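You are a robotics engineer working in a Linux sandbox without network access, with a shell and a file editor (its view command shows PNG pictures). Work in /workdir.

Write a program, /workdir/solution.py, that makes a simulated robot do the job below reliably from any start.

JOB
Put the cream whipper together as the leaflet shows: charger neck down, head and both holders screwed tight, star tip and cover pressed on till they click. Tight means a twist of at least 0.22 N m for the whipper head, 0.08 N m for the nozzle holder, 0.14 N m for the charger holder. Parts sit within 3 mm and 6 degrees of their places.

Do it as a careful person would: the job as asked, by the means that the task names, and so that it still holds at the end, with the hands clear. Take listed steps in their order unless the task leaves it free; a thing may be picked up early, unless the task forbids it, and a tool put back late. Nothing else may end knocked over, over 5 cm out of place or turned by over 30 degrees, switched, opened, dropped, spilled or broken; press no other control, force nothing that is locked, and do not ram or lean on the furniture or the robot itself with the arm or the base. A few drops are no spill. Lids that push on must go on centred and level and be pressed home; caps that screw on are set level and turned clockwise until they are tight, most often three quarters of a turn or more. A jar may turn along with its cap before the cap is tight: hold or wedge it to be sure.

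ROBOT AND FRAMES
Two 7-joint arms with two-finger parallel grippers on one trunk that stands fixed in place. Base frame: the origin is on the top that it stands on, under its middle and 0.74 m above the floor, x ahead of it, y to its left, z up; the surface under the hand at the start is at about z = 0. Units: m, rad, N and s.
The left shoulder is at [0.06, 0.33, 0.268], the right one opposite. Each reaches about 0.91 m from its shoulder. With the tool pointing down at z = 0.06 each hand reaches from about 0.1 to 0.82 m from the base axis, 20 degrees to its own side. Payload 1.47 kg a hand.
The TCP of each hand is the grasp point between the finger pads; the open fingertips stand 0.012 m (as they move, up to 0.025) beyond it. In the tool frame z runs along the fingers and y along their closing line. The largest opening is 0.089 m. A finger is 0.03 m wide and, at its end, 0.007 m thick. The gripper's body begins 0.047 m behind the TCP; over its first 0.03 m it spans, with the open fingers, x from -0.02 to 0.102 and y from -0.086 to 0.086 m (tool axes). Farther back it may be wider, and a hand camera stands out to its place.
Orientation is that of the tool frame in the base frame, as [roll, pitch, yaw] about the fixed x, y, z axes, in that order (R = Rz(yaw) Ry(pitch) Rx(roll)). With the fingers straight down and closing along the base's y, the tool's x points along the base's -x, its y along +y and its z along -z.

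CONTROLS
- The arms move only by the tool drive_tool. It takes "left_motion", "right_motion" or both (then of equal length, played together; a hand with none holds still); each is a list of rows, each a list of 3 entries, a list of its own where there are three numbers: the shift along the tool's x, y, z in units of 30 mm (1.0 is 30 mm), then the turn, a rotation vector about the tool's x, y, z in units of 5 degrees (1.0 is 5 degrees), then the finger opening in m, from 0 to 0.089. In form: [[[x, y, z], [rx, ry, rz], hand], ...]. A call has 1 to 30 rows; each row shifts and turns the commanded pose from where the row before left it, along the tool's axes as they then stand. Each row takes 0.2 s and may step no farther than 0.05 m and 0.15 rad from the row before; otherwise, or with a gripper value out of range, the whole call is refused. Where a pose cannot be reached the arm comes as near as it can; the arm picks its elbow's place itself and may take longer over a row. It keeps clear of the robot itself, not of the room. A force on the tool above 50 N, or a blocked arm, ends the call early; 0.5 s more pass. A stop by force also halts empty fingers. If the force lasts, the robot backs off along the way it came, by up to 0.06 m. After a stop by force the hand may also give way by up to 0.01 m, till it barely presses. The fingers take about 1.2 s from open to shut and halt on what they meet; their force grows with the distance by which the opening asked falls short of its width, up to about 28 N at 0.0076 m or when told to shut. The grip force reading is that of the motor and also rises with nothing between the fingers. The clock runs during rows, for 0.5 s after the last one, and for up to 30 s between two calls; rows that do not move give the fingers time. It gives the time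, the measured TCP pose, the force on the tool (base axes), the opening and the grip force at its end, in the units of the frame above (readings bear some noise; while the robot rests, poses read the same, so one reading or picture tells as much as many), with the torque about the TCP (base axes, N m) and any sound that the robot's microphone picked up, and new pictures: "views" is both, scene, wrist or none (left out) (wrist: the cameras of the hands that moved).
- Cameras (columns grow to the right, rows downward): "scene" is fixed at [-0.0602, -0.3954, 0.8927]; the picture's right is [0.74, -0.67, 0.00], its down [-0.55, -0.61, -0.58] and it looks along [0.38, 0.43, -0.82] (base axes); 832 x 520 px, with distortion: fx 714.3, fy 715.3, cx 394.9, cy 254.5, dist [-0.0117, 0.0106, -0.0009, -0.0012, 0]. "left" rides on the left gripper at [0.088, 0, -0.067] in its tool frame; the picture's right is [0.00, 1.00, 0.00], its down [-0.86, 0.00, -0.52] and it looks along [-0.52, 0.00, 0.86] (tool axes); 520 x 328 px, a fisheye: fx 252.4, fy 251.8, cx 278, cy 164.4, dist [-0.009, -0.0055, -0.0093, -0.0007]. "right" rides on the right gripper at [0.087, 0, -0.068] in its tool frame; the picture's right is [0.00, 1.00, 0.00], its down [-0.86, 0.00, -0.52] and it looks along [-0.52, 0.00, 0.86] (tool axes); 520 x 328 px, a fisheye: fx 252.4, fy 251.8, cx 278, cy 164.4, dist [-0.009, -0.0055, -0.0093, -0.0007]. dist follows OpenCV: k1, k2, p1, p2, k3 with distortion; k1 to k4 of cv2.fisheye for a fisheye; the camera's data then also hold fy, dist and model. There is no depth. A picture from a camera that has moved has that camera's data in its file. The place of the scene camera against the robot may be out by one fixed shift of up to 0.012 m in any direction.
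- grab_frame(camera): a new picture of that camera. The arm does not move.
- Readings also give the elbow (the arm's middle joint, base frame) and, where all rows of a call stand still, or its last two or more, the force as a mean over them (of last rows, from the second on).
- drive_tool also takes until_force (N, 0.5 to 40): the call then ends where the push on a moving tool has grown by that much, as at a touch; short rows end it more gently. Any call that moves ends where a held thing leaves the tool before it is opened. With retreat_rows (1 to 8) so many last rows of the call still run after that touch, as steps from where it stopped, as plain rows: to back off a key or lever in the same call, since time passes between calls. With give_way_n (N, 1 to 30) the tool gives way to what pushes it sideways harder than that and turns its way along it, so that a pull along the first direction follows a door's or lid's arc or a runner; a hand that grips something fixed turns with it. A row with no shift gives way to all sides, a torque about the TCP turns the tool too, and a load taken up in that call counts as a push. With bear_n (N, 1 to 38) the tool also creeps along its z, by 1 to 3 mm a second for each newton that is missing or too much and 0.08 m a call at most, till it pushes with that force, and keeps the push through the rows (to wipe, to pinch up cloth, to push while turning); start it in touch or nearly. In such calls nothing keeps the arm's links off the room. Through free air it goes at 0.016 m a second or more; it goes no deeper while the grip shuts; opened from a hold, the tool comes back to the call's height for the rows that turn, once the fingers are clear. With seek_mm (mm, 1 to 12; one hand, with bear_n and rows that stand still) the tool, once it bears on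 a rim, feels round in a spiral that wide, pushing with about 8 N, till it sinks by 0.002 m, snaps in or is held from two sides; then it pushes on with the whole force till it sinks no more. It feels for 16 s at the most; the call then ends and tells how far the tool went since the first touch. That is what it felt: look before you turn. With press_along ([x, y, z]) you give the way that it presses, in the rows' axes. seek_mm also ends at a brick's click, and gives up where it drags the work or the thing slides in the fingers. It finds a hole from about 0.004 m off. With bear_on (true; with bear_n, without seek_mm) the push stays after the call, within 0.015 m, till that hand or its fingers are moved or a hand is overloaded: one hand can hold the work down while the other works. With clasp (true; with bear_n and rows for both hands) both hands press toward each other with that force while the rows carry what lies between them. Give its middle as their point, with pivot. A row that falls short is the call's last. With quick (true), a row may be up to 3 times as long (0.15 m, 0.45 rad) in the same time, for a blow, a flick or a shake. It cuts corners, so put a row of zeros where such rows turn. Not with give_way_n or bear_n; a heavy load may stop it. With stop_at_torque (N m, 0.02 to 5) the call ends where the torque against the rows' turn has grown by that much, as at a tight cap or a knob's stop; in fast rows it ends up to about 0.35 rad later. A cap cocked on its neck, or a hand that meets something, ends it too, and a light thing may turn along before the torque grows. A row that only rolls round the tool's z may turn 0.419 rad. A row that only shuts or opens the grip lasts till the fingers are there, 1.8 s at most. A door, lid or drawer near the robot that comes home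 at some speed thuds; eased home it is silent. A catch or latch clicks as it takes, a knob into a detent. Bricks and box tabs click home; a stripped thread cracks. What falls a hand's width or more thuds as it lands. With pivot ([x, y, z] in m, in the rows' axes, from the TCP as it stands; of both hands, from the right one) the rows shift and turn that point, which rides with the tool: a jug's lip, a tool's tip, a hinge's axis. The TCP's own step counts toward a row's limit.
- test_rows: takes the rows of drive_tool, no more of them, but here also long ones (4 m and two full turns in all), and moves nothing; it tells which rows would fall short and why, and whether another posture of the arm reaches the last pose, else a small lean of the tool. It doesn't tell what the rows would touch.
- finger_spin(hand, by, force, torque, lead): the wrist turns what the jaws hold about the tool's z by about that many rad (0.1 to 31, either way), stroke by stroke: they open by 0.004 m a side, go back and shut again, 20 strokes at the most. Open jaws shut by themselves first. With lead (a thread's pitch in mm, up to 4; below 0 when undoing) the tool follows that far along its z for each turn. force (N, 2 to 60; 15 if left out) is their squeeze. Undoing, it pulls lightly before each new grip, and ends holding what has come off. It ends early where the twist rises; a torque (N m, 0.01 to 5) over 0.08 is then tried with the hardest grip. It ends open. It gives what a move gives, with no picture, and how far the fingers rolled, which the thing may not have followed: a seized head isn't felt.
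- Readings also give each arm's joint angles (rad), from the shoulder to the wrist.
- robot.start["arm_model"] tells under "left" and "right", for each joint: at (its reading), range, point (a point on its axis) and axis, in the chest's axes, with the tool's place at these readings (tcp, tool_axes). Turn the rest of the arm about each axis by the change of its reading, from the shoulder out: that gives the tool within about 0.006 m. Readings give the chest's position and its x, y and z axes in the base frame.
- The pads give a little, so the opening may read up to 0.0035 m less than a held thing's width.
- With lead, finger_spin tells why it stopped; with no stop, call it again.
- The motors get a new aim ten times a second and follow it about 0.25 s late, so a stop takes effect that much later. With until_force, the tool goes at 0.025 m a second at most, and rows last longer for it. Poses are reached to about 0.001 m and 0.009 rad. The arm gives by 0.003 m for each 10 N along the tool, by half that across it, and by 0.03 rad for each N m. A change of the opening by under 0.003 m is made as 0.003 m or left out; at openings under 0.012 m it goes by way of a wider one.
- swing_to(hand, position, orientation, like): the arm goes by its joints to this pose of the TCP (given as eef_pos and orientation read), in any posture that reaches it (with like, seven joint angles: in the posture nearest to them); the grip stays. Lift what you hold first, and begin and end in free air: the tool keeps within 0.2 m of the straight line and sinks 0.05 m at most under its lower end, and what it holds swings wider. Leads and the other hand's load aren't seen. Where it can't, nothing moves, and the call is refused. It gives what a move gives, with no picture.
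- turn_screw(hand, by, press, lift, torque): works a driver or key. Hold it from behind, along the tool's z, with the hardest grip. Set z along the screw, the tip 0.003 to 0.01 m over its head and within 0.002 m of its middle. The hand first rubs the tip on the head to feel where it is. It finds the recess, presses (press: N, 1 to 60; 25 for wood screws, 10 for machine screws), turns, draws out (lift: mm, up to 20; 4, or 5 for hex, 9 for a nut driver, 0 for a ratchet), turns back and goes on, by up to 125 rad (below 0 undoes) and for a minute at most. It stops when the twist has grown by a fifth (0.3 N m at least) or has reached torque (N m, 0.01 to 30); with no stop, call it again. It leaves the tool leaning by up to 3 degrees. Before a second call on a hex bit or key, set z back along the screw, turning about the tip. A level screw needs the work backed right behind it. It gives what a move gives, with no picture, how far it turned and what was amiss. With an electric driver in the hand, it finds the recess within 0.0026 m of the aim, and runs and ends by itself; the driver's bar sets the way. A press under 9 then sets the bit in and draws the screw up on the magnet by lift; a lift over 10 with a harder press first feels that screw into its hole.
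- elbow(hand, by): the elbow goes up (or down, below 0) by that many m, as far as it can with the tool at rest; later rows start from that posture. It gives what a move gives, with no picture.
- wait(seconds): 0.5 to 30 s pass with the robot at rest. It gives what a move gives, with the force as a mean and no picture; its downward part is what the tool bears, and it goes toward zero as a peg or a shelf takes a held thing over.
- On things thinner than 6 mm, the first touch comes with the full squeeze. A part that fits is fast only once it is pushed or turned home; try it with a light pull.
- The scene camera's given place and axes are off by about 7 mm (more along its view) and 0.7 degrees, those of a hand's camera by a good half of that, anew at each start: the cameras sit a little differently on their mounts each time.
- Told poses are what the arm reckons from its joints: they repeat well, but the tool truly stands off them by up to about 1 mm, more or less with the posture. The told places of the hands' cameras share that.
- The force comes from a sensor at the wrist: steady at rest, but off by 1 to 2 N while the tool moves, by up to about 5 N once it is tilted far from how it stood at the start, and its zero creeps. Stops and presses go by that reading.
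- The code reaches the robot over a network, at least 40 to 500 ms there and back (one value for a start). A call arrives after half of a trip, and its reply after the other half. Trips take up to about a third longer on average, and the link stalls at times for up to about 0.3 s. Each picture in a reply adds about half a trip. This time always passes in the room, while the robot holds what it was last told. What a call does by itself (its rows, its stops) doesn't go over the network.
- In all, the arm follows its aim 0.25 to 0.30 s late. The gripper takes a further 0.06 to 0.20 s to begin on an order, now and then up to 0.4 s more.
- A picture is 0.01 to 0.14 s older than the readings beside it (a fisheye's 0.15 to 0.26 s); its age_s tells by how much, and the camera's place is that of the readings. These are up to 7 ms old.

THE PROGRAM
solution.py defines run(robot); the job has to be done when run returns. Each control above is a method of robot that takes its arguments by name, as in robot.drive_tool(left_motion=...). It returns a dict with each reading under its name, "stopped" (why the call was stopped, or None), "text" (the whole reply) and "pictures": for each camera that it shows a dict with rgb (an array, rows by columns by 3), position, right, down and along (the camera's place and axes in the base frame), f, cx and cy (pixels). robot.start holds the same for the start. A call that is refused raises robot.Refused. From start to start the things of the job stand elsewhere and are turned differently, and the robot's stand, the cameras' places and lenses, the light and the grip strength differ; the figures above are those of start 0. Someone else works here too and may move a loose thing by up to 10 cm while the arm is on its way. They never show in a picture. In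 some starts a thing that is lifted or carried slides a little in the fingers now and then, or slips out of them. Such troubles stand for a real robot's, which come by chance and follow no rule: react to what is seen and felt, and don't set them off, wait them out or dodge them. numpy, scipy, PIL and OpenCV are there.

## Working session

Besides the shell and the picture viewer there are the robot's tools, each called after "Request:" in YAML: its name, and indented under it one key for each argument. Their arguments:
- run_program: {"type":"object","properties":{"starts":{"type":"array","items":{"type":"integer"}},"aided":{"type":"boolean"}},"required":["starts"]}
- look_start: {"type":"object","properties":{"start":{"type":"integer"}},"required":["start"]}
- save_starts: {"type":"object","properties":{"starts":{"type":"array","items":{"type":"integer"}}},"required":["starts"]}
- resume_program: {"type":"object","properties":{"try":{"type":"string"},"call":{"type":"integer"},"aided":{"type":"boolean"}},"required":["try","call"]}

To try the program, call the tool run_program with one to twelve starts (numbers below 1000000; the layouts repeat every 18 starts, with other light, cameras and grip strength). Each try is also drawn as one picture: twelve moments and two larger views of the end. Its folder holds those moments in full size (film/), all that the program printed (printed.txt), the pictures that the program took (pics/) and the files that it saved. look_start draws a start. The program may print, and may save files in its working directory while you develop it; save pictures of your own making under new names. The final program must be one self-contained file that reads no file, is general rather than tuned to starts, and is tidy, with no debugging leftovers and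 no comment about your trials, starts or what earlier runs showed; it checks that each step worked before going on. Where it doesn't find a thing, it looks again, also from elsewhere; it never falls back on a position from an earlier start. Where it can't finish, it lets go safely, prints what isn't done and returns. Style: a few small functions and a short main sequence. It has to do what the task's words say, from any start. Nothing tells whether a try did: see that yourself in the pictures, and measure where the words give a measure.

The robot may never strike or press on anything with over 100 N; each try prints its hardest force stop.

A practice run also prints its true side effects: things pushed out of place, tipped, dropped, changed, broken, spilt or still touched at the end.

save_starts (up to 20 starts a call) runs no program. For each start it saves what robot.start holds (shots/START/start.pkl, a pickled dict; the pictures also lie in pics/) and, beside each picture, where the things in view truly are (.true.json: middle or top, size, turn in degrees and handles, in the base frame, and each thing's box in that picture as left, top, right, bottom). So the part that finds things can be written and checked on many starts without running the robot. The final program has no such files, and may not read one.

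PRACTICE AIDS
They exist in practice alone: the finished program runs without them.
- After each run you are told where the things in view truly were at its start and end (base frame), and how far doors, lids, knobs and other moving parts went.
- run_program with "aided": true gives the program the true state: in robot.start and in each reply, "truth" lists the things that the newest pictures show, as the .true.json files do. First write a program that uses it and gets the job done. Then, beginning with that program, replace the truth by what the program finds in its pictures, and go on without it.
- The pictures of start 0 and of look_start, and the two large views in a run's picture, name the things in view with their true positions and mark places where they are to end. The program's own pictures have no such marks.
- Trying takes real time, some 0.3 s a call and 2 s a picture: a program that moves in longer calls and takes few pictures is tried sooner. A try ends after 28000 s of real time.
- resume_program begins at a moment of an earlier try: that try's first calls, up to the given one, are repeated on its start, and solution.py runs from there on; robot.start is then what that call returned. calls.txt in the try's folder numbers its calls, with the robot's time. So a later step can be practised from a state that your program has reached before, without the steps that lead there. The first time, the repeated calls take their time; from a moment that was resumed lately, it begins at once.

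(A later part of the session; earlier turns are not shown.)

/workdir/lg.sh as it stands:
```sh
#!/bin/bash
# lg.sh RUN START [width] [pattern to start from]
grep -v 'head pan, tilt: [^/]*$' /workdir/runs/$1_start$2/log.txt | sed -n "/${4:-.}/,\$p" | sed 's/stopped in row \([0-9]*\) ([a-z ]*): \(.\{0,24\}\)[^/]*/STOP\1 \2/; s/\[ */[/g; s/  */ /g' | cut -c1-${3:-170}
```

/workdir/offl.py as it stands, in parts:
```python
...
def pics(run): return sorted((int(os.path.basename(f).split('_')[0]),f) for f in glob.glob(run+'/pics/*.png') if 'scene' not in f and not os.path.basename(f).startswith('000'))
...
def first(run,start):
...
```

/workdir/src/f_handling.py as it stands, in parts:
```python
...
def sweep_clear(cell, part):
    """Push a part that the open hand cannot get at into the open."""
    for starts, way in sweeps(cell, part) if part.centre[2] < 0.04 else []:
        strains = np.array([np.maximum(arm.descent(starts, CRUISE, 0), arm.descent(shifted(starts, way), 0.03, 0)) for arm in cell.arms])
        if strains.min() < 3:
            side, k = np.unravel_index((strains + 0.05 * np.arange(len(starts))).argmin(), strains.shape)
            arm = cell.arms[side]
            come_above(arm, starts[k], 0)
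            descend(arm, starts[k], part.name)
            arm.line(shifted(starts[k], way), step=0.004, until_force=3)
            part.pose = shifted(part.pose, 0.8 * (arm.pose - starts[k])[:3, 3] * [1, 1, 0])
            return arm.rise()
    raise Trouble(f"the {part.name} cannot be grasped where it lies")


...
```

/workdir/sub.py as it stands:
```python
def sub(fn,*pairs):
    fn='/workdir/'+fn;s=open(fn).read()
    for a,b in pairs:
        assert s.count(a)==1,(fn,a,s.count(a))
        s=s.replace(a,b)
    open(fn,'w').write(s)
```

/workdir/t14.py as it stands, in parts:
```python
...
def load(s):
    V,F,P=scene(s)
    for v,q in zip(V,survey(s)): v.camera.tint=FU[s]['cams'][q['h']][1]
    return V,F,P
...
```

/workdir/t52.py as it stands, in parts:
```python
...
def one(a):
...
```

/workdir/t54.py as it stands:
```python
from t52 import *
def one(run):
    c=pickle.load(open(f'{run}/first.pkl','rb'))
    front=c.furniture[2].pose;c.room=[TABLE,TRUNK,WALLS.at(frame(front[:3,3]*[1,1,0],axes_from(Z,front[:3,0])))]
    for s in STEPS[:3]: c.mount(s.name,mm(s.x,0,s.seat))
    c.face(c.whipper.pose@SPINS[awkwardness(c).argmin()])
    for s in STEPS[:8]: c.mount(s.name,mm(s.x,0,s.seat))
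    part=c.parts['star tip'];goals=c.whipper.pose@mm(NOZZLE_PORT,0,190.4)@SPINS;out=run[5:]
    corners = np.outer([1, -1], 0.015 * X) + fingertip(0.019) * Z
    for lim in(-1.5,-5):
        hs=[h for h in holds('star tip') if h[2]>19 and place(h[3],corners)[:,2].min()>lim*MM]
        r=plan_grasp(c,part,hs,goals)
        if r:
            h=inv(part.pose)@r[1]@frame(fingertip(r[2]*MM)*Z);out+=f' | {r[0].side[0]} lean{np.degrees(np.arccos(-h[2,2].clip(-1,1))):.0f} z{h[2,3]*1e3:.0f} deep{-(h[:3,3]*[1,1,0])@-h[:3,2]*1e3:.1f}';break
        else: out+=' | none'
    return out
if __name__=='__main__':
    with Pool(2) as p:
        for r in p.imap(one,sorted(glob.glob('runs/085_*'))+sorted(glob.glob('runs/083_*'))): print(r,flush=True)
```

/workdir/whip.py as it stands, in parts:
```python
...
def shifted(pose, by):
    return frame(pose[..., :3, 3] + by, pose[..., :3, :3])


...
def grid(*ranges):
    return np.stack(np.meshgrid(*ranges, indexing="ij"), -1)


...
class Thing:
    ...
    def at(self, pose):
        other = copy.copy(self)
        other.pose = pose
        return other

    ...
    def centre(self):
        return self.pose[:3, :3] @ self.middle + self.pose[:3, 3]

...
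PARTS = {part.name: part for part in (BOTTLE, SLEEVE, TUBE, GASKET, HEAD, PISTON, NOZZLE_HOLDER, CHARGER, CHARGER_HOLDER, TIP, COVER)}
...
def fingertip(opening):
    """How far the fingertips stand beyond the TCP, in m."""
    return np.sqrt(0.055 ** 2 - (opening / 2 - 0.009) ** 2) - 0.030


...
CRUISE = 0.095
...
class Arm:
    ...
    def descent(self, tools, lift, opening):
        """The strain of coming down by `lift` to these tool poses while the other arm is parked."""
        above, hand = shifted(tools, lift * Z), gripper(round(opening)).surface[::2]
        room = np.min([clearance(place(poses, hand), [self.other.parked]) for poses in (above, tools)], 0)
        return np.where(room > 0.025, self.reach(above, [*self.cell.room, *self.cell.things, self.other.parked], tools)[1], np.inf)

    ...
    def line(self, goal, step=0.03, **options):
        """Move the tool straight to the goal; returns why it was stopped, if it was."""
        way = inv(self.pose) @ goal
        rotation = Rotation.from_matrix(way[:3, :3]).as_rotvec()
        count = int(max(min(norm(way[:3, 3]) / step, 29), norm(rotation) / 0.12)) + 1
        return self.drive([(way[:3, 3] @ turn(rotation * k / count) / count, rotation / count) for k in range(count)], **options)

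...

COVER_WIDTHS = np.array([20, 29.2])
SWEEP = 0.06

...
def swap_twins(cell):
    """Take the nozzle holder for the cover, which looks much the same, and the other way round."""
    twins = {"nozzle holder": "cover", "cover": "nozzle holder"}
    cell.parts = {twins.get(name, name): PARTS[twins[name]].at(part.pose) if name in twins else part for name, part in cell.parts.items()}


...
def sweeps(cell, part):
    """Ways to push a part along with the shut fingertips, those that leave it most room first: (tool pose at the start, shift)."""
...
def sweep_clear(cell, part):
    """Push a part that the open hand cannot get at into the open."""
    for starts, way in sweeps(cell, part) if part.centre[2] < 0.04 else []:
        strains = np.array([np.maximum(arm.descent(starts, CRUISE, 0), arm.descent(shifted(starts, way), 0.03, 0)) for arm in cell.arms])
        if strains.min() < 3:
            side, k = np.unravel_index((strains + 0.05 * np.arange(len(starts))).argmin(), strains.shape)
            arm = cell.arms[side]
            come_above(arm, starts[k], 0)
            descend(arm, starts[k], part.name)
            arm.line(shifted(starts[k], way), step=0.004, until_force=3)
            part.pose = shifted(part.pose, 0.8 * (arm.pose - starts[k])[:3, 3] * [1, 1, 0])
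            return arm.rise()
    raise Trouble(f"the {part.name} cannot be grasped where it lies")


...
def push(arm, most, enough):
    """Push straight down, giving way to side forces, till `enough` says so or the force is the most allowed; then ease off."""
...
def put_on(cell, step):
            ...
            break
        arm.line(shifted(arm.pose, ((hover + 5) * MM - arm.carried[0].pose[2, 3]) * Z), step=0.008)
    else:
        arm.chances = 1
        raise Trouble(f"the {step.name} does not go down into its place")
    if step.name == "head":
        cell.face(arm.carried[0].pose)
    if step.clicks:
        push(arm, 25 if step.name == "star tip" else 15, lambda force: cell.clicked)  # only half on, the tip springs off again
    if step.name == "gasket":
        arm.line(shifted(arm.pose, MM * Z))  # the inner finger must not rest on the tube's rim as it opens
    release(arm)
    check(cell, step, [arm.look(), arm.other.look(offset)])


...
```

```bash
cd /workdir; cp whip_v2.py solution.py; for s in 3002 3010; do ./lg.sh 091 $s 170 'review bottle' | grep -v "review \|TILTS"; echo; done
```

```text
forced swap
 note nozzle holder 0.40 at[507.3 -197.9 13.1] err[237.3 106.1 -7.9] tilt177/90
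 note charger holder 0.81 at[465.5 -308.7 25.6] err[-0.5 -0.7 1.6] tilt90/90
 note piston 0.59 at[440. -235.2 28.1] err[-0. -0.2 0.1] tilt0/0
 plan nozzle holder none cpu16
 #74 > shift_aside
 plan nozzle holder left lean150 z19 w22+16 cpu1
 #83 sight nozzle holder 0.26 d[0.3 0.4 0. ] err[237.7 106.4 -7.9] tilt177/90
 #87 TROUBLE what looked like the nozzle holder has the size of the cover <fetch>shift_aside>pick>
T what looked like the nozzle holder has the size of the cover
 note nozzle holder 0.41 at[270.4 -304.9 21.1] err[0.4 -0.9 0.1] tilt90/90
 plan nozzle holder left lean75 z11 w22+16 cpu1
 #111 sight nozzle holder 0.30 d[-0.8 3.4 0. ] err[0.1 2.2 0.1] tilt90/90
 #116 picked nozzle holder o22.1
holding 0.0221
 #120 217s w240 put_down drive l {'until_force': 3} p[276. -331.1 39.4] F[0.6 -0.1 0.9] Mz0.000 o22.1 g28 j7 -2.44 STOP14 the force on the tool ch
 note star tip 0.45 at[542.8 -348.1 8.8] err[-0.2 -0.1 0.8] tilt100/99
 note charger holder 0.75 at[466.1 -310.2 25.2] err[0.1 -2.2 1.2] tilt90/90
 #144 261s w282 sweep_clear drive r {'until_force': 3} p[537.1 -353. 27.6] F[0.8 0. -1.9] Mz0.050 o0.0 g22 j7 -0.88 STOP10 the force on the tool ch
expected [15.6 -15.6 0. ]
 note star tip 0.43 at[558. -358.9 9.1] err[15. -10.9 1.1] tilt99/99
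 note charger holder 0.76 at[465.9 -310.1 25.1] err[-0.1 -2.1 1.1] tilt90/90
SWEPT star tip [0.543, -0.348, 0.008] t99 -> [0.543, -0.348, 0.008] t99 [15.2 -10.8 0.3]
 note nozzle holder 0.33 at[276.1 -325.9 20.8] err[6.1 -21.9 -0.2] tilt89/90
expected [-23.5 42.5 0. ]
 note nozzle holder 0.39 at[254.8 -281.1 20.5] err[-15.2 22.9 -0.5] tilt89/90
SWEPT nozzle holder [0.27, -0.304, 0.021] t90 -> [0.27, -0.304, 0.021] t90 [-21.3 44.8 -0.3]
 note cover 0.58 at[506.6 -197.6 14.7] err[-0.4 -0.6 -0.3] tilt180/180
 note charger 0.75 at[388.3 -209. 32.8] err[-0.7 -1. -0.2] tilt0/0
 note charger holder 0.81 at[466.4 -311.1 25.8] err[0.4 -3.1 1.8] tilt90/90
 note piston 0.61 at[439.8 -235.8 28.7] err[-0.2 -0.8 0.7] tilt1/0
 #202 TROUBLE the cover cannot be grasped where it lies <sweep_clear>
T the cover cannot be grasped where it lies
END #204 t361 wall374 cpu61 rss296

forced swap
 note nozzle holder 0.36 at[133.6 -112.1 20.4] err[-218.4 116.9 -0.6] tilt88/90
 note star tip 0.57 at[235.8 -118.1 18.3] err[-0.2 1.9 1.3] tilt100/99
 plan nozzle holder left lean75 z23 w22+16 cpu0
 #90 sight nozzle holder 0.31 d[-2.4 -1.1 0. ] err[-220.1 116.1 -0.6] tilt88/90
 #94 TROUBLE what looked like the nozzle holder has the size of the cover <fetch>pick>
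T what looked like the nozzle holder has the size of the cover
 note nozzle holder 0.44 at[348.8 -224.5 21.4] err[0.8 0.5 1.4] tilt91/90
 note charger 0.64 at[249.9 -216.9 42.4] err[0.9 0.1 0.4] tilt1/0
 note charger holder 0.68 at[323.4 -131.7 25.3] err[0.4 0.3 1.3] tilt89/90
 plan nozzle holder left lean75 z15 w22+16 cpu0
 route1 left cpu2 n0 come_above
 #124 picked nozzle holder o22.9
holding 0.0229
 #127 235s w261 put_down drive l {'until_force': 3} p[348.2 -299.1 31.2] F[0.1 0.4 0.3] Mz0.000 o22.9 g28 j7 -2.27 STOP14 the force on the tool ch
 route1 left cpu2 n0 park
 note star tip 0.53 at[236.7 -118.2 18.4] err[0.7 0.8 1.4] tilt99/99
 note charger 0.61 at[249.7 -216. 41.7] err[0.7 1. -0.3] tilt1/0
 note charger holder 0.67 at[323.1 -131.2 25.2] err[0.1 0.8 1.2] tilt90/90
 note cover 0.63 at[96.8 -111.7 11.2] err[-0.2 0.3 1.2] tilt90/89
 #153 294s w326 sweep_clear drive r {'until_force': 3} p[246.1 -123.8 38.3] F[-0.4 -0.1 0.7] Mz-0.020 o0.0 g22 j7 2.05 STOP10 the force on the tool ch
expected [-12.3 21.4 0. ]
 note star tip 0.52 at[224.7 -106.5 18.4] err[0.7 1.5 1.4] tilt99/99
 note charger holder 0.35 REJ at[320.8 -127.8 25.9] err[-2.2 -2.8 1.9] tilt77/90
 note bottle 0.52 at[213.4 54. 60.5] err[0.4 1. 1.5] tilt1/0
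 note cover 0.59 at[97.3 -111.2 11.2] err[0.3 0.8 1.2] tilt90/89
SWEPT star tip [0.236, -0.119, 0.017] t99 -> [0.224, -0.108, 0.017] t99 [-12. 11.7 -0.1]
 note nozzle holder 0.46 at[349.2 -300.9 12.3] err[1.2 1.1 1.3] tilt90/89
 note charger 0.78 at[248.8 -216.3 42.1] err[-0.2 0.7 0.1] tilt1/0
expected [-46.5 -12.9 0. ]
 note nozzle holder 0.23 REJ at[318. -327.3 11.7] err[2. 0.7 0.7] tilt89/90
 note charger 0.72 at[249.4 -216.5 42.7] err[0.4 0.5 0.7] tilt1/0
 note nozzle holder 0.48 at[316.9 -326.6 12.5] err[0.9 1.4 1.5] tilt90/90
SWEPT nozzle holder [0.348, -0.302, 0.011] t89 -> [0.316, -0.328, 0.011] t90 [-32.3 -25.7 0.2]
 note cover 0.66 at[97. -111.2 11.5] err[-0. 0.8 1.5] tilt90/89
 note star tip 0.52 at[224.1 -106. 18.2] err[0.1 2. 1.2] tilt100/99
expected [12.5 -46.9 0. ]
 note cover 0.63 at[106.5 -161.8 11.3] err[0.5 1.2 1.3] tilt90/90
 note star tip 0.53 at[223.5 -106.6 19.5] err[-0.5 1.4 2.5] tilt98/99
SWEPT cover [0.097, -0.112, 0.01] t89 -> [0.106, -0.163, 0.01] t90 [9.6 -50.7 -0.2]
END #233 t448 wall475 cpu58 rss296
```

```bash
cd /workdir; python - <<'E'
from sub import sub
sub('src/f_handling.py',
("        corners = np.outer([1, -1], 0.015 * X) + fingertip(0.019) * Z\n","        corners = grid([-0.015, 0.015], [0], fingertip(0.019) - np.array([0, 0.008])).reshape(-1, 3)\n"),
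("step=0.004, until_force=3)\n            part.pose","step=0.004, until_force=4)\n            part.pose"))
sub('t54.py',("np.outer([1, -1], 0.015 * X) + fingertip(0.019) * Z","grid([-0.015, 0.015], [0], fingertip(0.019) - np.array([0, 0.008])).reshape(-1, 3)"),("for lim in(-1.5,-5)","for lim in(-1.5,)"))
E
./build.sh; timeout 200 python t54.py | cut -d_ -f2 | tr '\n' ';'; echo; timeout 370 python plan_test.py 13 15 0 5 2>&1 | grep -E "==|star tip|Trouble|Stopped|Error" | cut -c1-170
```

```text
start3001 | none;start3002 | r lean90 z15 deep3.0;start3003 | none;start3004 | r lean90 z15 deep3.0;start3005 | r lean105 z17 deep2.9;start3006 | none;start3007 | r lean90 z15 deep3.0;start3008 | r lean90 z15 deep3.0;start3009 | l lean90 z15 deep3.0;start3010 | l lean90 z15 deep3.0;start3011 | none;start3012 | l lean90 z15 deep3.0;start2009 | r lean90 z15 deep3.0;start2010 | r lean105 z17 deep-0.0;start2011 | none;start2012 | r lean90 z15 deep3.0;start2013 | none;start2014 | r lean90 z15 deep3.0;start2015 | r lean105 z17 deep2.9;start2016 | none;start2017 | r lean90 z15 deep3.0;start2018 | r lean90 z15 deep3.0;start2019 | l lean90 z15 deep3.0;start2020 | l lean90 z15 deep3.0;
== 13 cpu 85 calls 715 t 1329
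   star tip: (none 3s) (l lean98 z18 w37+16 9s) (l lean90 z15 w19+16 0s) 1207s cpu22
== 15 cpu 97 calls 722 t 1343
   star tip: (none 2s) (r lean60 z-1 w19+16 4s) (l lean90 z15 w19+16 0s) 1238s cpu20 route1 left 3s n0 come_above route1 left 1s n0 park
== 0 cpu 71 calls 718 t 1327
   star tip: (none 2s) (r lean90 z19 w38+16 22s) (r lean90 z15 w19+16 0s) 1219s cpu28
== 5 cpu 68 calls 725 t 1350
   star tip: (none 1s) (l lean98 z19 w37+16 3s) (l lean90 z15 w19+16 0s) 1234s cpu11
```

```bash
cd /workdir; python - <<'E'
from sub import sub
sub('src/f_handling.py',
("    cell.parts = {twins.get(name, name): PARTS[twins[name]].at(part.pose) if name in twins else part for name, part in cell.parts.items()}\n",
 "    cell.parts.update({twins[name]: PARTS[twins[name]].at(cell.parts.pop(name).pose) for name in twins if name in cell.parts})\n"),
('''    """Push a part that the open hand cannot get at into the open."""
    for starts, way in sweeps(cell, part) if part.centre[2] < 0.04 else []:
        strains = np.array([np.maximum(arm.descent(starts, CRUISE, 0), arm.descent(shifted(starts, way), 0.03, 0)) for arm in cell.arms])
''','''    """Push a lying part that the open hand cannot get at into the open."""
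    for starts, way in sweeps(cell, part) if part.centre[2] < 0.04 else []:
        ends = shifted(starts, way)
        strains = np.array([np.maximum(arm.descent(starts, CRUISE, 0), arm.descent(ends, 0.03, 0)) for arm in cell.arms])
'''),
("arm.line(shifted(starts[k], way), step=0.004","arm.line(ends[k], step=0.004"),
("COVER_WIDTHS = np.array([20, 29.2])\n","COVER_WIDTHS = np.array([20, 29.2])  # in mm, across and from end to end\n"))
sub('src/g_steps.py',
("        push(arm, 25 if step.name == \"star tip\" else 15, lambda force: cell.clicked)  # only half on, the tip springs off again\n",
 "        # The star tip springs off again unless it is pushed well on.\n        push(arm, 25 if step.name == \"star tip\" else 15, lambda force: cell.clicked)\n"))
E
./build.sh; diff whip_v2.py whip.py; python -m pyflakes whip.py 2>&1 | head; awk 'length>135' whip.py | wc -l
python - <<'E'
from t52 import *
c=pickle.load(open('runs/085_start3002/first.pkl','rb'));a,b=c.parts['cover'].pose,c.parts['nozzle holder'].pose
swap_twins(c);print(c.parts['cover'].name,np.allclose(c.parts['cover'].pose,b),np.allclose(c.parts['nozzle holder'].pose,a))
del c.parts['cover'];swap_twins(c);print('cover' in c.parts,'nozzle holder' in c.parts)
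print(one((3010,-90,-36,0.049)))
E
cp whip.py solution.py; cp whip.py whip_v3.py
```

```text
1175a1176,1179
> COVER_WIDTHS = np.array([20, 29.2])  # in mm, across and from end to end
> SWEEP = 0.06
> 
> 
1210c1214
<     The gasket stays round when the fingers' corners pinch its wall. Below the star tip's collar they would meet the nozzle holder.
---
>     The gasket stays round when the fingers' corners pinch its wall. Below the star tip they would meet the nozzle holder too soon.
1216,1217c1220,1221
<         corners = np.outer([1, -1], 0.015 * X) + fingertip(0.019) * Z
<         return [hold for hold in holds(name) if hold[2] > 19 and place(hold[3], corners)[:, 2].min() > -5 * MM]
---
>         corners = grid([-0.015, 0.015], [0], fingertip(0.019) - np.array([0, 0.008])).reshape(-1, 3)
>         return [hold for hold in holds(name) if hold[2] > 19 and place(hold[3], corners)[:, 2].min() > -1.5 * MM]
1294,1296c1298
< def reach_for(arm, part, tool, opening):
<     """Bring the open hand to the tool pose, with a last look at the part on the way."""
<     hold = inv(part.pose) @ tool
---
> def come_above(arm, tool, opening):
1300a1303,1308
> 
> 
> def reach_for(arm, part, tool, opening):
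>     """Bring the open hand to the tool pose, with a last look at the part on the way."""
>     hold = inv(part.pose) @ tool
>     come_above(arm, tool, opening)
1321a1330,1335
> def swap_twins(cell):
>     """Take the nozzle holder for the cover, which looks much the same, and the other way round."""
>     twins = {"nozzle holder": "cover", "cover": "nozzle holder"}
>     cell.parts.update({twins[name]: PARTS[twins[name]].at(cell.parts.pop(name).pose) for name in twins if name in cell.parts})
> 
> 
1327c1341,1346
<     if not arm.holding or not -7 < arm.reading("opening") / MM - width < 4:
---
>     felt = arm.reading("opening") / MM
>     if part.name == "nozzle holder" and np.abs(felt - COVER_WIDTHS).min() < 1.2:
>         arm.grip(opening * MM)
>         swap_twins(arm.cell)
>         raise Trouble("what looked like the nozzle holder has the size of the cover")
>     if not arm.holding or not -7 < felt - width < 4:
1376a1396,1430
> def sweeps(cell, part):
>     """Ways to push a part along with the shut fingertips, those that leave it most room first: (tool pose at the start, shift)."""
>     others, outline = [thing for thing in (*cell.room, *cell.things) if thing is not part], place(part.pose, part.surface)
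>     tall = [thing for thing in others if thing not in (TABLE, *cell.furniture[:2])]
>     leans = rad([0 * Z, *np.outer([30, -30, 60, -60], Y), *np.outer([35, -35, 50, -50], X)])
>     tools = (SPINS[:, None] @ frame(axes=turn(leans) @ DOWN)).reshape(-1, 4, 4)
>     tips = np.array([points[points[:, 2].argsort()[:40]] for points in place(tools, gripper(0).surface)])
>     onto = np.c_[part.centre[:2] - tips[..., :2].mean(1), outline[:, 2].min() + 3 * MM - tips[:, 0, 2]]
>     for way in sorted(SPINS[:, :3, 0], key=lambda way: -clearance((part.centre + SWEEP * way)[None], tall, 0.1)):
>         if clearance(outline + spread(2 * MM * Z, SWEEP * way + 2 * MM * Z, 5 * MM)[:, None], others).min() > 0:
>             back = (outline @ way).min() - ((tips + onto[:, None]) @ way).max(1) - 8 * MM
>             starts = shifted(tools, onto + np.outer(back, way))[np.argsort(tools[:, 2, 2] - np.abs(tools[:, :3, 1] @ way))]
>             starts = np.vstack([shifted(starts, aside * np.cross(Z, way)) for aside in (0, 5 * MM, -5 * MM)])
>             for along, things in [(0, [part]), *zip(np.linspace(0, SWEEP, 5), itertools.repeat(others))]:
>                 starts = starts[room_for(shifted(starts, along * way), 0, 0, things, 3 * MM) > 2.5 * MM]
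>             if len(starts):
>                 yield starts[:16], SWEEP * way
> 
> 
> def sweep_clear(cell, part):
>     """Push a lying part that the open hand cannot get at into the open."""
>     for starts, way in sweeps(cell, part) if part.centre[2] < 0.04 else []:
>         ends = shifted(starts, way)
>         strains = np.array([np.maximum(arm.descent(starts, CRUISE, 0), arm.descent(ends, 0.03, 0)) for arm in cell.arms])
>         if strains.min() < 3:
>             side, k = np.unravel_index((strains + 0.05 * np.arange(len(starts))).argmin(), strains.shape)
>             arm = cell.arms[side]
>             come_above(arm, starts[k], 0)
>             descend(arm, starts[k], part.name)
>             arm.line(ends[k], step=0.004, until_force=4)
>             part.pose = shifted(part.pose, 0.8 * (arm.pose - starts[k])[:3, 3] * [1, 1, 0])
>             return arm.rise()
>     raise Trouble(f"the {part.name} cannot be grasped where it lies")
> 
> 
1385c1439
<     raise Trouble(f"the {part.name} cannot be grasped where it lies")
---
>     sweep_clear(cell, part)
1401c1455
<         raise Trouble("the gasket cannot be grasped where it lies")
---
>         return sweep_clear(cell, gasket)
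1626c1680,1681
<         push(arm, 15, lambda force: cell.clicked)
---
>         # The star tip springs off again unless it is pushed well on.
>         push(arm, 25 if step.name == "star tip" else 15, lambda force: cell.clicked)
python3.13: No module named pyflakes
3
cover True True
True False
(3010, -90, -36, 0.049) sweep l lean35 y.0.2 r77 shift 38s
```

Request:
run_program:
  starts: [3013,3014,3015,3016,3017,3018,3019,3020,3021,3022,3023,3024]
  aided: false

```text
start 3013: the program ran to its end; ended at 1571 s after 1032 calls; force stops 0; side effects: none; picture: runs/092_start3013/film.png
truly, at the start (base frame, m): whipper bottle middle [0.33, 0.006, 0.059], turned -104.0 degrees; grip sleeve middle [0.246, 0.154, 0.03], turned 93.0 degrees; measuring tube middle [0.251, 0.297, 0.034], turned 58.0 degrees; gasket middle [0.436, 0.28, 0.022], turned 90.0 degrees; valve piston middle [0.319, -0.249, 0.028], turned 71.0 degrees; cream charger middle [0.387, -0.165, 0.042], turned -147.0 degrees; whipper head middle [0.356, 0.255, 0.038], turned 21.0 degrees; nozzle holder middle [0.318, -0.302, 0.011], turned 33.0 degrees; charger holder middle [0.344, -0.093, 0.024], turned -51.0 degrees; star tip middle [0.398, -0.049, 0.008], turned -97.0 degrees; tip cover middle [0.257, -0.154, 0.019], turned 39.0 degrees; drying board middle [0.381, 0.23, 0.012], turned -90.0 degrees; drying board middle [0.372, -0.17, 0.019], turned -90.0 degrees; leaflet middle [0.63, 0.03, 0.133], turned -90.0 degrees
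truly, at the end (base frame, m): whipper bottle middle [0.331, 0.008, 0.059], turned -106.0 degrees; grip sleeve middle [0.331, 0.008, 0.034], turned 41.0 degrees; whipper head middle [0.339, 0.015, 0.135], turned -53.0 degrees; nozzle holder middle [0.32, 0.022, 0.173], turned -123.0 degrees; charger holder middle [0.34, -0.003, 0.182], turned -23.0 degrees; star tip middle [0.32, 0.022, 0.202], turned 54.0 degrees; tip cover middle [0.32, 0.022, 0.211], turned 76.0 degrees
Trouble with the gasket: the gasket slipped out of the fingers.
Trouble with the gasket: the gasket is not where it was.
The whipper is put together.

start 3014: the program ran to its end; ended at 1857 s after 935 calls; force stops 0; side effects: none; picture: runs/092_start3014/film.png
truly, at the start (base frame, m): whipper bottle middle [0.263, 0.025, 0.059], turned -72.0 degrees; grip sleeve middle [0.284, 0.149, 0.032], turned 95.0 degrees; measuring tube middle [0.125, 0.15, 0.019], turned 61.0 degrees; gasket middle [0.37, 0.28, 0.022], turned 90.0 degrees; valve piston middle [0.361, -0.141, 0.028], turned 73.0 degrees; cream charger middle [0.454, -0.252, 0.033], turned -139.0 degrees; whipper head middle [0.421, 0.177, 0.038], turned 77.0 degrees; nozzle holder middle [0.419, -0.126, 0.02], turned -109.0 degrees; charger holder middle [0.206, -0.005, 0.015], turned -96.0 degrees; star tip middle [0.313, -0.269, 0.011], turned -137.0 degrees; tip cover middle [0.332, -0.057, 0.019], turned 176.0 degrees; drying board middle [0.315, 0.23, 0.012], turned -90.0 degrees; leaflet middle [0.58, 0.03, 0.133], turned -90.0 degrees; drying board middle [0.289, -0.155, 0.019], turned -85.0 degrees
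truly, at the end (base frame, m): whipper bottle middle [0.259, 0.025, 0.059], turned -75.0 degrees; grip sleeve middle [0.259, 0.024, 0.034], turned 79.0 degrees; whipper head middle [0.254, 0.016, 0.135], turned 153.0 degrees; nozzle holder middle [0.275, 0.017, 0.173], turned -17.0 degrees; charger holder middle [0.246, 0.031, 0.182], turned -123.0 degrees; star tip middle [0.274, 0.017, 0.202], turned -139.0 degrees; tip cover middle [0.274, 0.017, 0.211], turned -12.0 degrees
Trouble with the piston: the piston does not sit right.
The whipper is put together.

start 3015: the program ran to its end; ended at 1711 s after 989 calls; force stops 0; side effects: none; picture: runs/092_start3015/film.png
truly, at the start (base frame, m): whipper bottle middle [0.21, 0.058, 0.059], turned -86.0 degrees; grip sleeve middle [0.115, 0.195, 0.028], turned -114.0 degrees; measuring tube middle [0.281, 0.435, 0.019], turned -1.0 degrees; gasket middle [0.32, 0.33, 0.022], turned 90.0 degrees; valve piston middle [0.207, -0.227, 0.028], turned 20.0 degrees; cream charger middle [0.372, -0.038, 0.042], turned 76.0 degrees; whipper head middle [0.359, 0.22, 0.038], turned -70.0 degrees; nozzle holder middle [0.464, -0.162, 0.011], turned -165.0 degrees; charger holder middle [0.154, -0.124, 0.024], turned -154.0 degrees; star tip middle [0.203, -0.109, 0.017], turned -18.0 degrees; tip cover middle [0.128, -0.187, 0.019], turned -32.0 degrees; leaflet middle [0.53, 0.086, 0.133], turned -90.0 degrees; drying board middle [0.265, 0.28, 0.012], turned -90.0 degrees; drying board middle [0.258, -0.126, 0.019], turned -87.0 degrees
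truly, at the end (base frame, m): whipper bottle middle [0.209, 0.056, 0.059], turned -88.0 degrees; grip sleeve middle [0.209, 0.056, 0.034], turned 172.0 degrees; whipper head middle [0.213, 0.046, 0.135], turned -160.0 degrees; nozzle holder middle [0.226, 0.062, 0.173], turned -102.0 degrees; charger holder middle [0.196, 0.051, 0.182], turned 11.0 degrees; star tip middle [0.226, 0.062, 0.202], turned -70.0 degrees; tip cover middle [0.226, 0.062, 0.211], turned 48.0 degrees; drying board middle [0.265, 0.28, 0.012], turned -90.0 degrees
The whipper is put together.

start 3016: the program ran to its end; ended at 1541 s after 996 calls; force stops 0; side effects: none; picture: runs/092_start3016/film.png
truly, at the start (base frame, m): whipper bottle middle [0.323, -0.015, 0.059], turned -78.0 degrees; grip sleeve middle [0.226, 0.088, 0.028], turned -59.0 degrees; measuring tube middle [0.357, 0.328, 0.019], turned 167.0 degrees; gasket middle [0.42, 0.23, 0.022], turned 90.0 degrees; valve piston middle [0.351, -0.194, 0.028], turned -98.0 degrees; cream charger middle [0.407, -0.204, 0.042], turned 134.0 degrees; whipper head middle [0.25, 0.22, 0.038], turned -108.0 degrees; nozzle holder middle [0.492, -0.176, 0.021], turned 171.0 degrees; charger holder middle [0.38, -0.31, 0.024], turned -30.0 degrees; star tip middle [0.404, -0.247, 0.017], turned -78.0 degrees; tip cover middle [0.534, -0.287, 0.01], turned 57.0 degrees; drying board middle [0.365, 0.18, 0.012], turned -90.0 degrees; drying board middle [0.364, -0.215, 0.019], turned -86.0 degrees; leaflet middle [0.627, -0.027, 0.133], turned -89.0 degrees
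truly, at the end (base frame, m): whipper bottle middle [0.322, -0.016, 0.059], turned -77.0 degrees; grip sleeve middle [0.322, -0.017, 0.034], turned -82.0 degrees; whipper head middle [0.318, -0.025, 0.135], turned 156.0 degrees; nozzle holder middle [0.338, -0.023, 0.173], turned 155.0 degrees; charger holder middle [0.309, -0.01, 0.182], turned -10.0 degrees; star tip middle [0.338, -0.023, 0.202], turned -155.0 degrees; tip cover middle [0.338, -0.023, 0.211], turned 108.0 degrees
Trouble with the cover: the cover is not where it was.
The whipper is put together.

start 3017: the program ran to its end; ended at 1511 s after 1007 calls; force stops 0; side effects: none; picture: runs/092_start3017/film.png
truly, at the start (base frame, m): whipper bottle middle [0.329, -0.099, 0.059], turned -96.0 degrees; grip sleeve middle [0.336, 0.048, 0.032], turned -63.0 degrees; measuring tube middle [0.326, 0.151, 0.034], turned 85.0 degrees; gasket middle [0.42, 0.18, 0.022], turned 90.0 degrees; valve piston middle [0.342, -0.241, 0.028], turned -11.0 degrees; cream charger middle [0.441, -0.142, 0.009], turned 178.0 degrees; whipper head middle [0.514, 0.223, 0.033], turned -134.0 degrees; nozzle holder middle [0.465, -0.337, 0.02], turned 144.0 degrees; charger holder middle [0.356, -0.28, 0.024], turned 3.0 degrees; star tip middle [0.307, -0.256, 0.017], turned 83.0 degrees; tip cover middle [0.341, -0.332, 0.019], turned -174.0 degrees; drying board middle [0.339, -0.27, 0.019], turned -93.0 degrees; drying board middle [0.365, 0.13, 0.012], turned -90.0 degrees; leaflet middle [0.62, -0.087, 0.133], turned -89.0 degrees
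truly, at the end (base frame, m): whipper bottle middle [0.326, -0.098, 0.059], turned -95.0 degrees; grip sleeve middle [0.326, -0.098, 0.034], turned -67.0 degrees; whipper head middle [0.322, -0.108, 0.135], turned 159.0 degrees; nozzle holder middle [0.343, -0.104, 0.173], turned -74.0 degrees; charger holder middle [0.313, -0.093, 0.182], turned 119.0 degrees; star tip middle [0.343, -0.104, 0.202], turned -122.0 degrees; tip cover middle [0.343, -0.104, 0.211], turned -54.0 degrees; drying board middle [0.339, -0.27, 0.019], turned -93.0 degrees
The whipper is put together.

start 3018: the program ran to its end; ended at 1577 s after 991 calls; force stops 0; side effects: none; picture: runs/092_start3018/film.png
truly, at the start (base frame, m): whipper bottle middle [0.271, -0.025, 0.059], turned -99.0 degrees; grip sleeve middle [0.295, 0.172, 0.032], turned -80.0 degrees; measuring tube middle [0.497, 0.256, 0.019], turned 90.0 degrees; gasket middle [0.368, 0.246, 0.022], turned 91.0 degrees; valve piston middle [0.428, -0.257, 0.028], turned 2.0 degrees; cream charger middle [0.181, -0.153, 0.042], turned 134.0 degrees; whipper head middle [0.404, 0.084, 0.035], turned 79.0 degrees; nozzle holder middle [0.174, -0.263, 0.021], turned 166.0 degrees; charger holder middle [0.404, -0.156, 0.024], turned 108.0 degrees; star tip middle [0.368, -0.291, 0.008], turned -86.0 degrees; tip cover middle [0.276, -0.318, 0.01], turned -107.0 degrees; leaflet middle [0.568, -0.011, 0.133], turned -89.0 degrees; drying board middle [0.314, 0.195, 0.012], turned -89.0 degrees; drying board middle [0.298, -0.188, 0.019], turned -84.0 degrees
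truly, at the end (base frame, m): whipper bottle middle [0.27, -0.026, 0.059], turned -100.0 degrees; grip sleeve middle [0.27, -0.026, 0.034], turned -109.0 degrees; whipper head middle [0.266, -0.035, 0.135], turned 157.0 degrees; nozzle holder middle [0.286, -0.032, 0.173], turned 75.0 degrees; charger holder middle [0.257, -0.02, 0.182], turned -40.0 degrees; star tip middle [0.286, -0.032, 0.202], turned -110.0 degrees; tip cover middle [0.286, -0.032, 0.211], turned -100.0 degrees
The whipper is put together.

start 3019: the program ran to its end; ended at 3813 s after 2069 calls; force stops 0; side effects: none; picture: runs/092_start3019/film.png
truly, at the start (base frame, m): whipper bottle middle [0.268, -0.051, 0.059], turned -93.0 degrees; grip sleeve middle [0.379, 0.149, 0.032], turned -99.0 degrees; measuring tube middle [0.172, 0.259, 0.034], turned -125.0 degrees; gasket middle [0.349, 0.239, 0.022], turned 87.0 degrees; valve piston middle [0.351, -0.297, 0.028], turned 75.0 degrees; cream charger middle [0.388, -0.229, 0.042], turned -50.0 degrees; whipper head middle [0.438, 0.279, 0.035], turned -177.0 degrees; nozzle holder middle [0.396, -0.294, 0.021], turned 112.0 degrees; charger holder middle [0.232, -0.254, 0.024], turned 169.0 degrees; star tip middle [0.157, -0.253, 0.008], turned -162.0 degrees; tip cover middle [0.263, -0.177, 0.019], turned -2.0 degrees; drying board middle [0.313, -0.214, 0.019], turned -84.0 degrees; leaflet middle [0.578, -0.029, 0.133], turned -90.0 degrees; drying board middle [0.291, 0.191, 0.012], turned -93.0 degrees
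truly, at the end (base frame, m): whipper bottle middle [0.261, -0.041, 0.059], turned -97.0 degrees; grip sleeve middle [0.261, -0.041, 0.034], turned -134.0 degrees; valve piston middle [0.351, -0.297, 0.028], turned 75.0 degrees; cream charger middle [0.388, -0.229, 0.042], turned -50.0 degrees; whipper head middle [0.259, -0.051, 0.141], turned 172.0 degrees; nozzle holder middle [0.396, -0.294, 0.021], turned 112.0 degrees; charger holder middle [0.232, -0.254, 0.024], turned 169.0 degrees; star tip middle [0.157, -0.253, 0.008], turned -162.0 degrees; tip cover middle [0.263, -0.177, 0.019], turned -2.0 degrees
Trouble with the head: the head does not sit right.
Trouble with the head: the bottle is not to be found.
Trouble with the head: the bottle is not to be found.
Trouble with the head: the bottle is not to be found.
Trouble with the head: the bottle is not to be found.
Trouble with the head: the bottle is not to be found.
Trouble with the head: the bottle is not to be found.
Trouble with the head: the bottle is not to be found.
Stopped, since the head could not be fitted. Still to be fitted: head, piston, nozzle holder, charger, charger holder, star tip, cover.

start 3020: the program ran to its end; ended at 1995 s after 1062 calls; force stops 0; side effects: none; picture: runs/092_start3020/film.png
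truly, at the start (base frame, m): whipper bottle middle [0.332, -0.131, 0.059], turned -103.0 degrees; grip sleeve middle [0.249, 0.029, 0.032], turned -155.0 degrees; measuring tube middle [0.268, 0.17, 0.034], turned -143.0 degrees; gasket middle [0.419, 0.136, 0.022], turned 89.0 degrees; valve piston middle [0.44, -0.235, 0.028], turned 125.0 degrees; cream charger middle [0.389, -0.208, 0.033], turned 3.0 degrees; whipper head middle [0.463, 0.055, 0.038], turned 3.0 degrees; nozzle holder middle [0.27, -0.304, 0.021], turned -118.0 degrees; charger holder middle [0.466, -0.308, 0.024], turned 28.0 degrees; star tip middle [0.543, -0.348, 0.008], turned 178.0 degrees; tip cover middle [0.506, -0.197, 0.015], turned 64.0 degrees; drying board middle [0.363, 0.087, 0.012], turned -91.0 degrees; drying board middle [0.365, -0.32, 0.019], turned -90.0 degrees; leaflet middle [0.632, -0.108, 0.133], turned -90.0 degrees
truly, at the end (base frame, m): whipper bottle middle [0.337, -0.13, 0.059], turned -106.0 degrees; whipper head middle [0.347, -0.132, 0.135], turned -98.0 degrees; nozzle holder middle [0.34, -0.113, 0.173], turned 14.0 degrees; charger holder middle [0.335, -0.145, 0.182], turned -23.0 degrees; star tip middle [0.34, -0.113, 0.202], turned 130.0 degrees; tip cover middle [0.34, -0.113, 0.211], turned 163.0 degrees; drying board middle [0.365, -0.32, 0.019], turned -90.0 degrees
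Trouble with the cover: the left arm finds no free way.
The whipper is put together.

start 3021: the program ran to its end; ended at 1841 s after 1097 calls; force stops 0; side effects: none; picture: runs/092_start3021/film.png
truly, at the start (base frame, m): whipper bottle middle [0.206, 0.007, 0.059], turned -60.0 degrees; grip sleeve middle [0.118, 0.206, 0.029], turned -83.0 degrees; measuring tube middle [0.286, 0.364, 0.019], turned 156.0 degrees; gasket middle [0.32, 0.28, 0.022], turned 90.0 degrees; valve piston middle [0.267, -0.251, 0.028], turned -109.0 degrees; cream charger middle [0.306, -0.086, 0.042], turned 116.0 degrees; whipper head middle [0.376, 0.195, 0.038], turned 161.0 degrees; nozzle holder middle [0.339, -0.201, 0.02], turned 5.0 degrees; charger holder middle [0.133, -0.091, 0.024], turned -3.0 degrees; star tip middle [0.157, -0.245, 0.017], turned 168.0 degrees; tip cover middle [0.372, -0.163, 0.019], turned -25.0 degrees; leaflet middle [0.53, 0.03, 0.133], turned -90.0 degrees; drying board middle [0.265, 0.23, 0.012], turned -90.0 degrees; drying board middle [0.265, -0.17, 0.019], turned -90.0 degrees
truly, at the end (base frame, m): whipper bottle middle [0.202, 0.007, 0.059], turned -65.0 degrees; grip sleeve middle [0.202, 0.007, 0.034], turned 166.0 degrees; whipper head middle [0.202, -0.003, 0.135], turned 180.0 degrees; nozzle holder middle [0.22, 0.007, 0.173], turned -16.0 degrees; charger holder middle [0.188, 0.007, 0.182], turned 17.0 degrees; star tip middle [0.22, 0.007, 0.202], turned -123.0 degrees; tip cover middle [0.22, 0.007, 0.211], turned -2.0 degrees
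Trouble with the charger: the charger slipped out of the fingers.
The whipper is put together.

start 3022: the program ran to its end; ended at 2496 s after 1297 calls; force stops 0; side effects: none; picture: runs/092_start3022/film.png
truly, at the start (base frame, m): whipper bottle middle [0.226, -0.05, 0.059], turned -88.0 degrees; grip sleeve middle [0.16, 0.119, 0.032], turned 140.0 degrees; measuring tube middle [0.157, 0.268, 0.034], turned -74.0 degrees; gasket middle [0.328, 0.205, 0.022], turned 84.0 degrees; valve piston middle [0.372, -0.182, 0.028], turned -98.0 degrees; cream charger middle [0.4, -0.314, 0.042], turned -39.0 degrees; whipper head middle [0.374, 0.084, 0.038], turned -20.0 degrees; nozzle holder middle [0.244, -0.196, 0.021], turned -14.0 degrees; charger holder middle [0.281, -0.082, 0.015], turned 98.0 degrees; star tip middle [0.321, -0.265, 0.017], turned 81.0 degrees; tip cover middle [0.403, -0.214, 0.019], turned -71.0 degrees; leaflet middle [0.53, -0.02, 0.133], turned -90.0 degrees; drying board middle [0.271, -0.225, 0.019], turned -86.0 degrees; drying board middle [0.268, 0.161, 0.012], turned -96.0 degrees
truly, at the end (base frame, m): whipper bottle middle [0.225, -0.05, 0.059], turned -100.0 degrees; grip sleeve middle [0.224, -0.05, 0.034], turned 137.0 degrees; whipper head middle [0.223, -0.06, 0.135], turned 174.0 degrees; nozzle holder middle [0.242, -0.052, 0.173], turned 32.0 degrees; charger holder middle [0.21, -0.049, 0.182], turned -170.0 degrees; star tip middle [0.242, -0.051, 0.203], turned -116.0 degrees; tip cover middle [0.06, -0.255, 0.01], turned 81.0 degrees
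Trouble with the cover: stopped (right hand): the held thing left the tool; the commanded pose is now the measured one.
Trouble with the cover: the cover cannot be grasped where it lies.
Trouble with the cover: the cover cannot be grasped where it lies.
Trouble with the cover: the cover cannot be grasped where it lies.
Trouble with the cover: the cover cannot be grasped where it lies.
Trouble with the cover: the cover cannot be grasped where it lies.
Trouble with the cover: the cover cannot be grasped where it lies.
Trouble with the cover: the cover cannot be grasped where it lies.
Stopped, since the cover could not be fitted. Still to be fitted: cover.

start 3023: the program ran to its end; ended at 1472 s after 967 calls; force stops 0; side effects: none; picture: runs/092_start3023/film.png
truly, at the start (base frame, m): whipper bottle middle [0.326, 0.061, 0.059], turned -82.0 degrees; grip sleeve middle [0.347, 0.184, 0.032], turned -94.0 degrees; measuring tube middle [0.247, 0.264, 0.034], turned -149.0 degrees; gasket middle [0.425, 0.29, 0.022], turned 93.0 degrees; valve piston middle [0.439, -0.16, 0.028], turned -25.0 degrees; cream charger middle [0.222, -0.259, 0.033], turned 120.0 degrees; whipper head middle [0.454, 0.133, 0.036], turned -8.0 degrees; nozzle holder middle [0.41, -0.03, 0.011], turned 112.0 degrees; charger holder middle [0.429, -0.281, 0.022], turned -145.0 degrees; star tip middle [0.311, -0.282, 0.013], turned 9.0 degrees; tip cover middle [0.378, -0.253, 0.019], turned 64.0 degrees; drying board middle [0.373, 0.237, 0.012], turned -87.0 degrees; leaflet middle [0.63, 0.03, 0.133], turned -90.0 degrees; drying board middle [0.365, -0.17, 0.019], turned -90.0 degrees
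truly, at the end (base frame, m): whipper bottle middle [0.325, 0.062, 0.059], turned -80.0 degrees; grip sleeve middle [0.326, 0.061, 0.034], turned -105.0 degrees; whipper head middle [0.319, 0.054, 0.135], turned 144.0 degrees; nozzle holder middle [0.339, 0.052, 0.173], turned 171.0 degrees; charger holder middle [0.313, 0.07, 0.182], turned -38.0 degrees; star tip middle [0.339, 0.052, 0.202], turned -132.0 degrees; tip cover middle [0.339, 0.052, 0.211], turned -44.0 degrees
The whipper is put together.

start 3024: the program ran to its end; ended at 1858 s after 1259 calls; force stops 0; side effects: none; picture: runs/092_start3024/film.png
truly, at the start (base frame, m): whipper bottle middle [0.305, -0.066, 0.059], turned -94.0 degrees; grip sleeve middle [0.246, 0.06, 0.032], turned 81.0 degrees; measuring tube middle [0.369, 0.275, 0.019], turned 159.0 degrees; gasket middle [0.42, 0.18, 0.022], turned 90.0 degrees; valve piston middle [0.225, -0.195, 0.028], turned 81.0 degrees; cream charger middle [0.449, -0.16, 0.033], turned -91.0 degrees; whipper head middle [0.411, 0.027, 0.038], turned -158.0 degrees; nozzle holder middle [0.484, -0.302, 0.021], turned 72.0 degrees; charger holder middle [0.24, -0.263, 0.024], turned -20.0 degrees; star tip middle [0.519, -0.245, 0.008], turned 34.0 degrees; tip cover middle [0.396, -0.278, 0.019], turned 141.0 degrees; drying board middle [0.358, -0.274, 0.019], turned -89.0 degrees; drying board middle [0.365, 0.13, 0.012], turned -90.0 degrees; leaflet middle [0.63, -0.07, 0.133], turned -90.0 degrees
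truly, at the end (base frame, m): whipper bottle middle [0.307, -0.066, 0.059], turned -100.0 degrees; grip sleeve middle [0.307, -0.066, 0.034], turned 89.0 degrees; whipper head middle [0.304, -0.076, 0.135], turned 164.0 degrees; nozzle holder middle [0.324, -0.071, 0.173], turned -43.0 degrees; charger holder middle [0.293, -0.062, 0.182], turned 45.0 degrees; star tip middle [0.324, -0.071, 0.202], turned 37.0 degrees; tip cover middle [0.324, -0.071, 0.211], turned 13.0 degrees; drying board middle [0.358, -0.274, 0.019], turned -89.0 degrees
Trouble with the charger holder: the charger holder slipped out of the fingers.
Trouble with the charger holder: the charger holder does not go down into its place.
The whipper is put together.
```

```bash
cd /workdir; cmp solution.py whip_v3.py && echo same; cat > gl.py <<'E'
import sys;sys.path.insert(0,'/workdir')
from offl import *
run=sys.argv[1];a,b=map(float,sys.argv[2:4])
P=pics(run);G=[l.split() for l in open(run+'/calls.txt') if 'grab_frame' in l]
print(' '.join(f"{n}:{g[0]}:{float(g[1]):.0f}{'r' if 'right' in f else 'l'}" for (n,f),g in zip(P,G) if a<float(g[1])<b))
E
python gl.py runs/092_start3019 380 900; python gl.py runs/092_start3022 1450 1900
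```

```text
same
279:246:381r 303:269:402r 306:272:406r 311:276:412r 318:283:424l 323:287:430l 326:290:434l 331:295:441l 343:306:460l 345:308:461r 348:311:465l 350:313:466r 355:318:476l 357:320:477r 366:328:494r 369:331:498r 373:335:503r 381:342:526l 384:345:530l 387:348:533l 390:351:538l 393:354:541l 397:357:545l 400:360:548l 407:367:560r 410:370:564r 413:373:566r 416:376:569r 419:379:573r 424:383:577r 427:386:580r 431:389:614r 434:392:617r 438:396:622r 445:402:647l 448:405:650l 451:408:653l 454:411:655l 457:414:659l 460:417:663l 463:420:666l 466:423:669l 474:430:682r 477:433:685r 480:436:689r 483:439:691r 486:442:694r 489:445:699r 492:448:702r 495:451:706r 500:455:734r 503:458:737r 507:462:743r 513:468:768l 517:471:772l 520:474:775l 523:477:780l 526:480:783l 529:483:786l 532:486:789l 539:493:800r 542:496:803r 545:499:807r 548:502:809r 552:505:813r 555:508:818r 559:512:822r 562:515:825r 567:519:859r 570:522:862r 574:526:868r 580:532:893l 583:535:896l 586:538:899l
898:835:1452l 949:885:1555r 953:888:1559r 957:892:1565r 961:896:1572r 965:900:1578r 970:905:1588r 975:910:1596r 989:924:1623r 991:926:1625l 994:929:1629r 996:931:1630l 999:934:1634r 1001:936:1636l 1021:955:1657r 1023:957:1659l 1033:967:1678r 1056:990:1704r 1059:993:1708r 1063:997:1714r 1067:1001:1720r 1072:1005:1727r 1075:1008:1731r 1086:1019:1782l 1108:1040:1828r 1112:1044:1836r 1115:1047:1840r 1120:1052:1848r 1132:1064:1870r 1136:1068:1875r 1141:1073:1883r
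```

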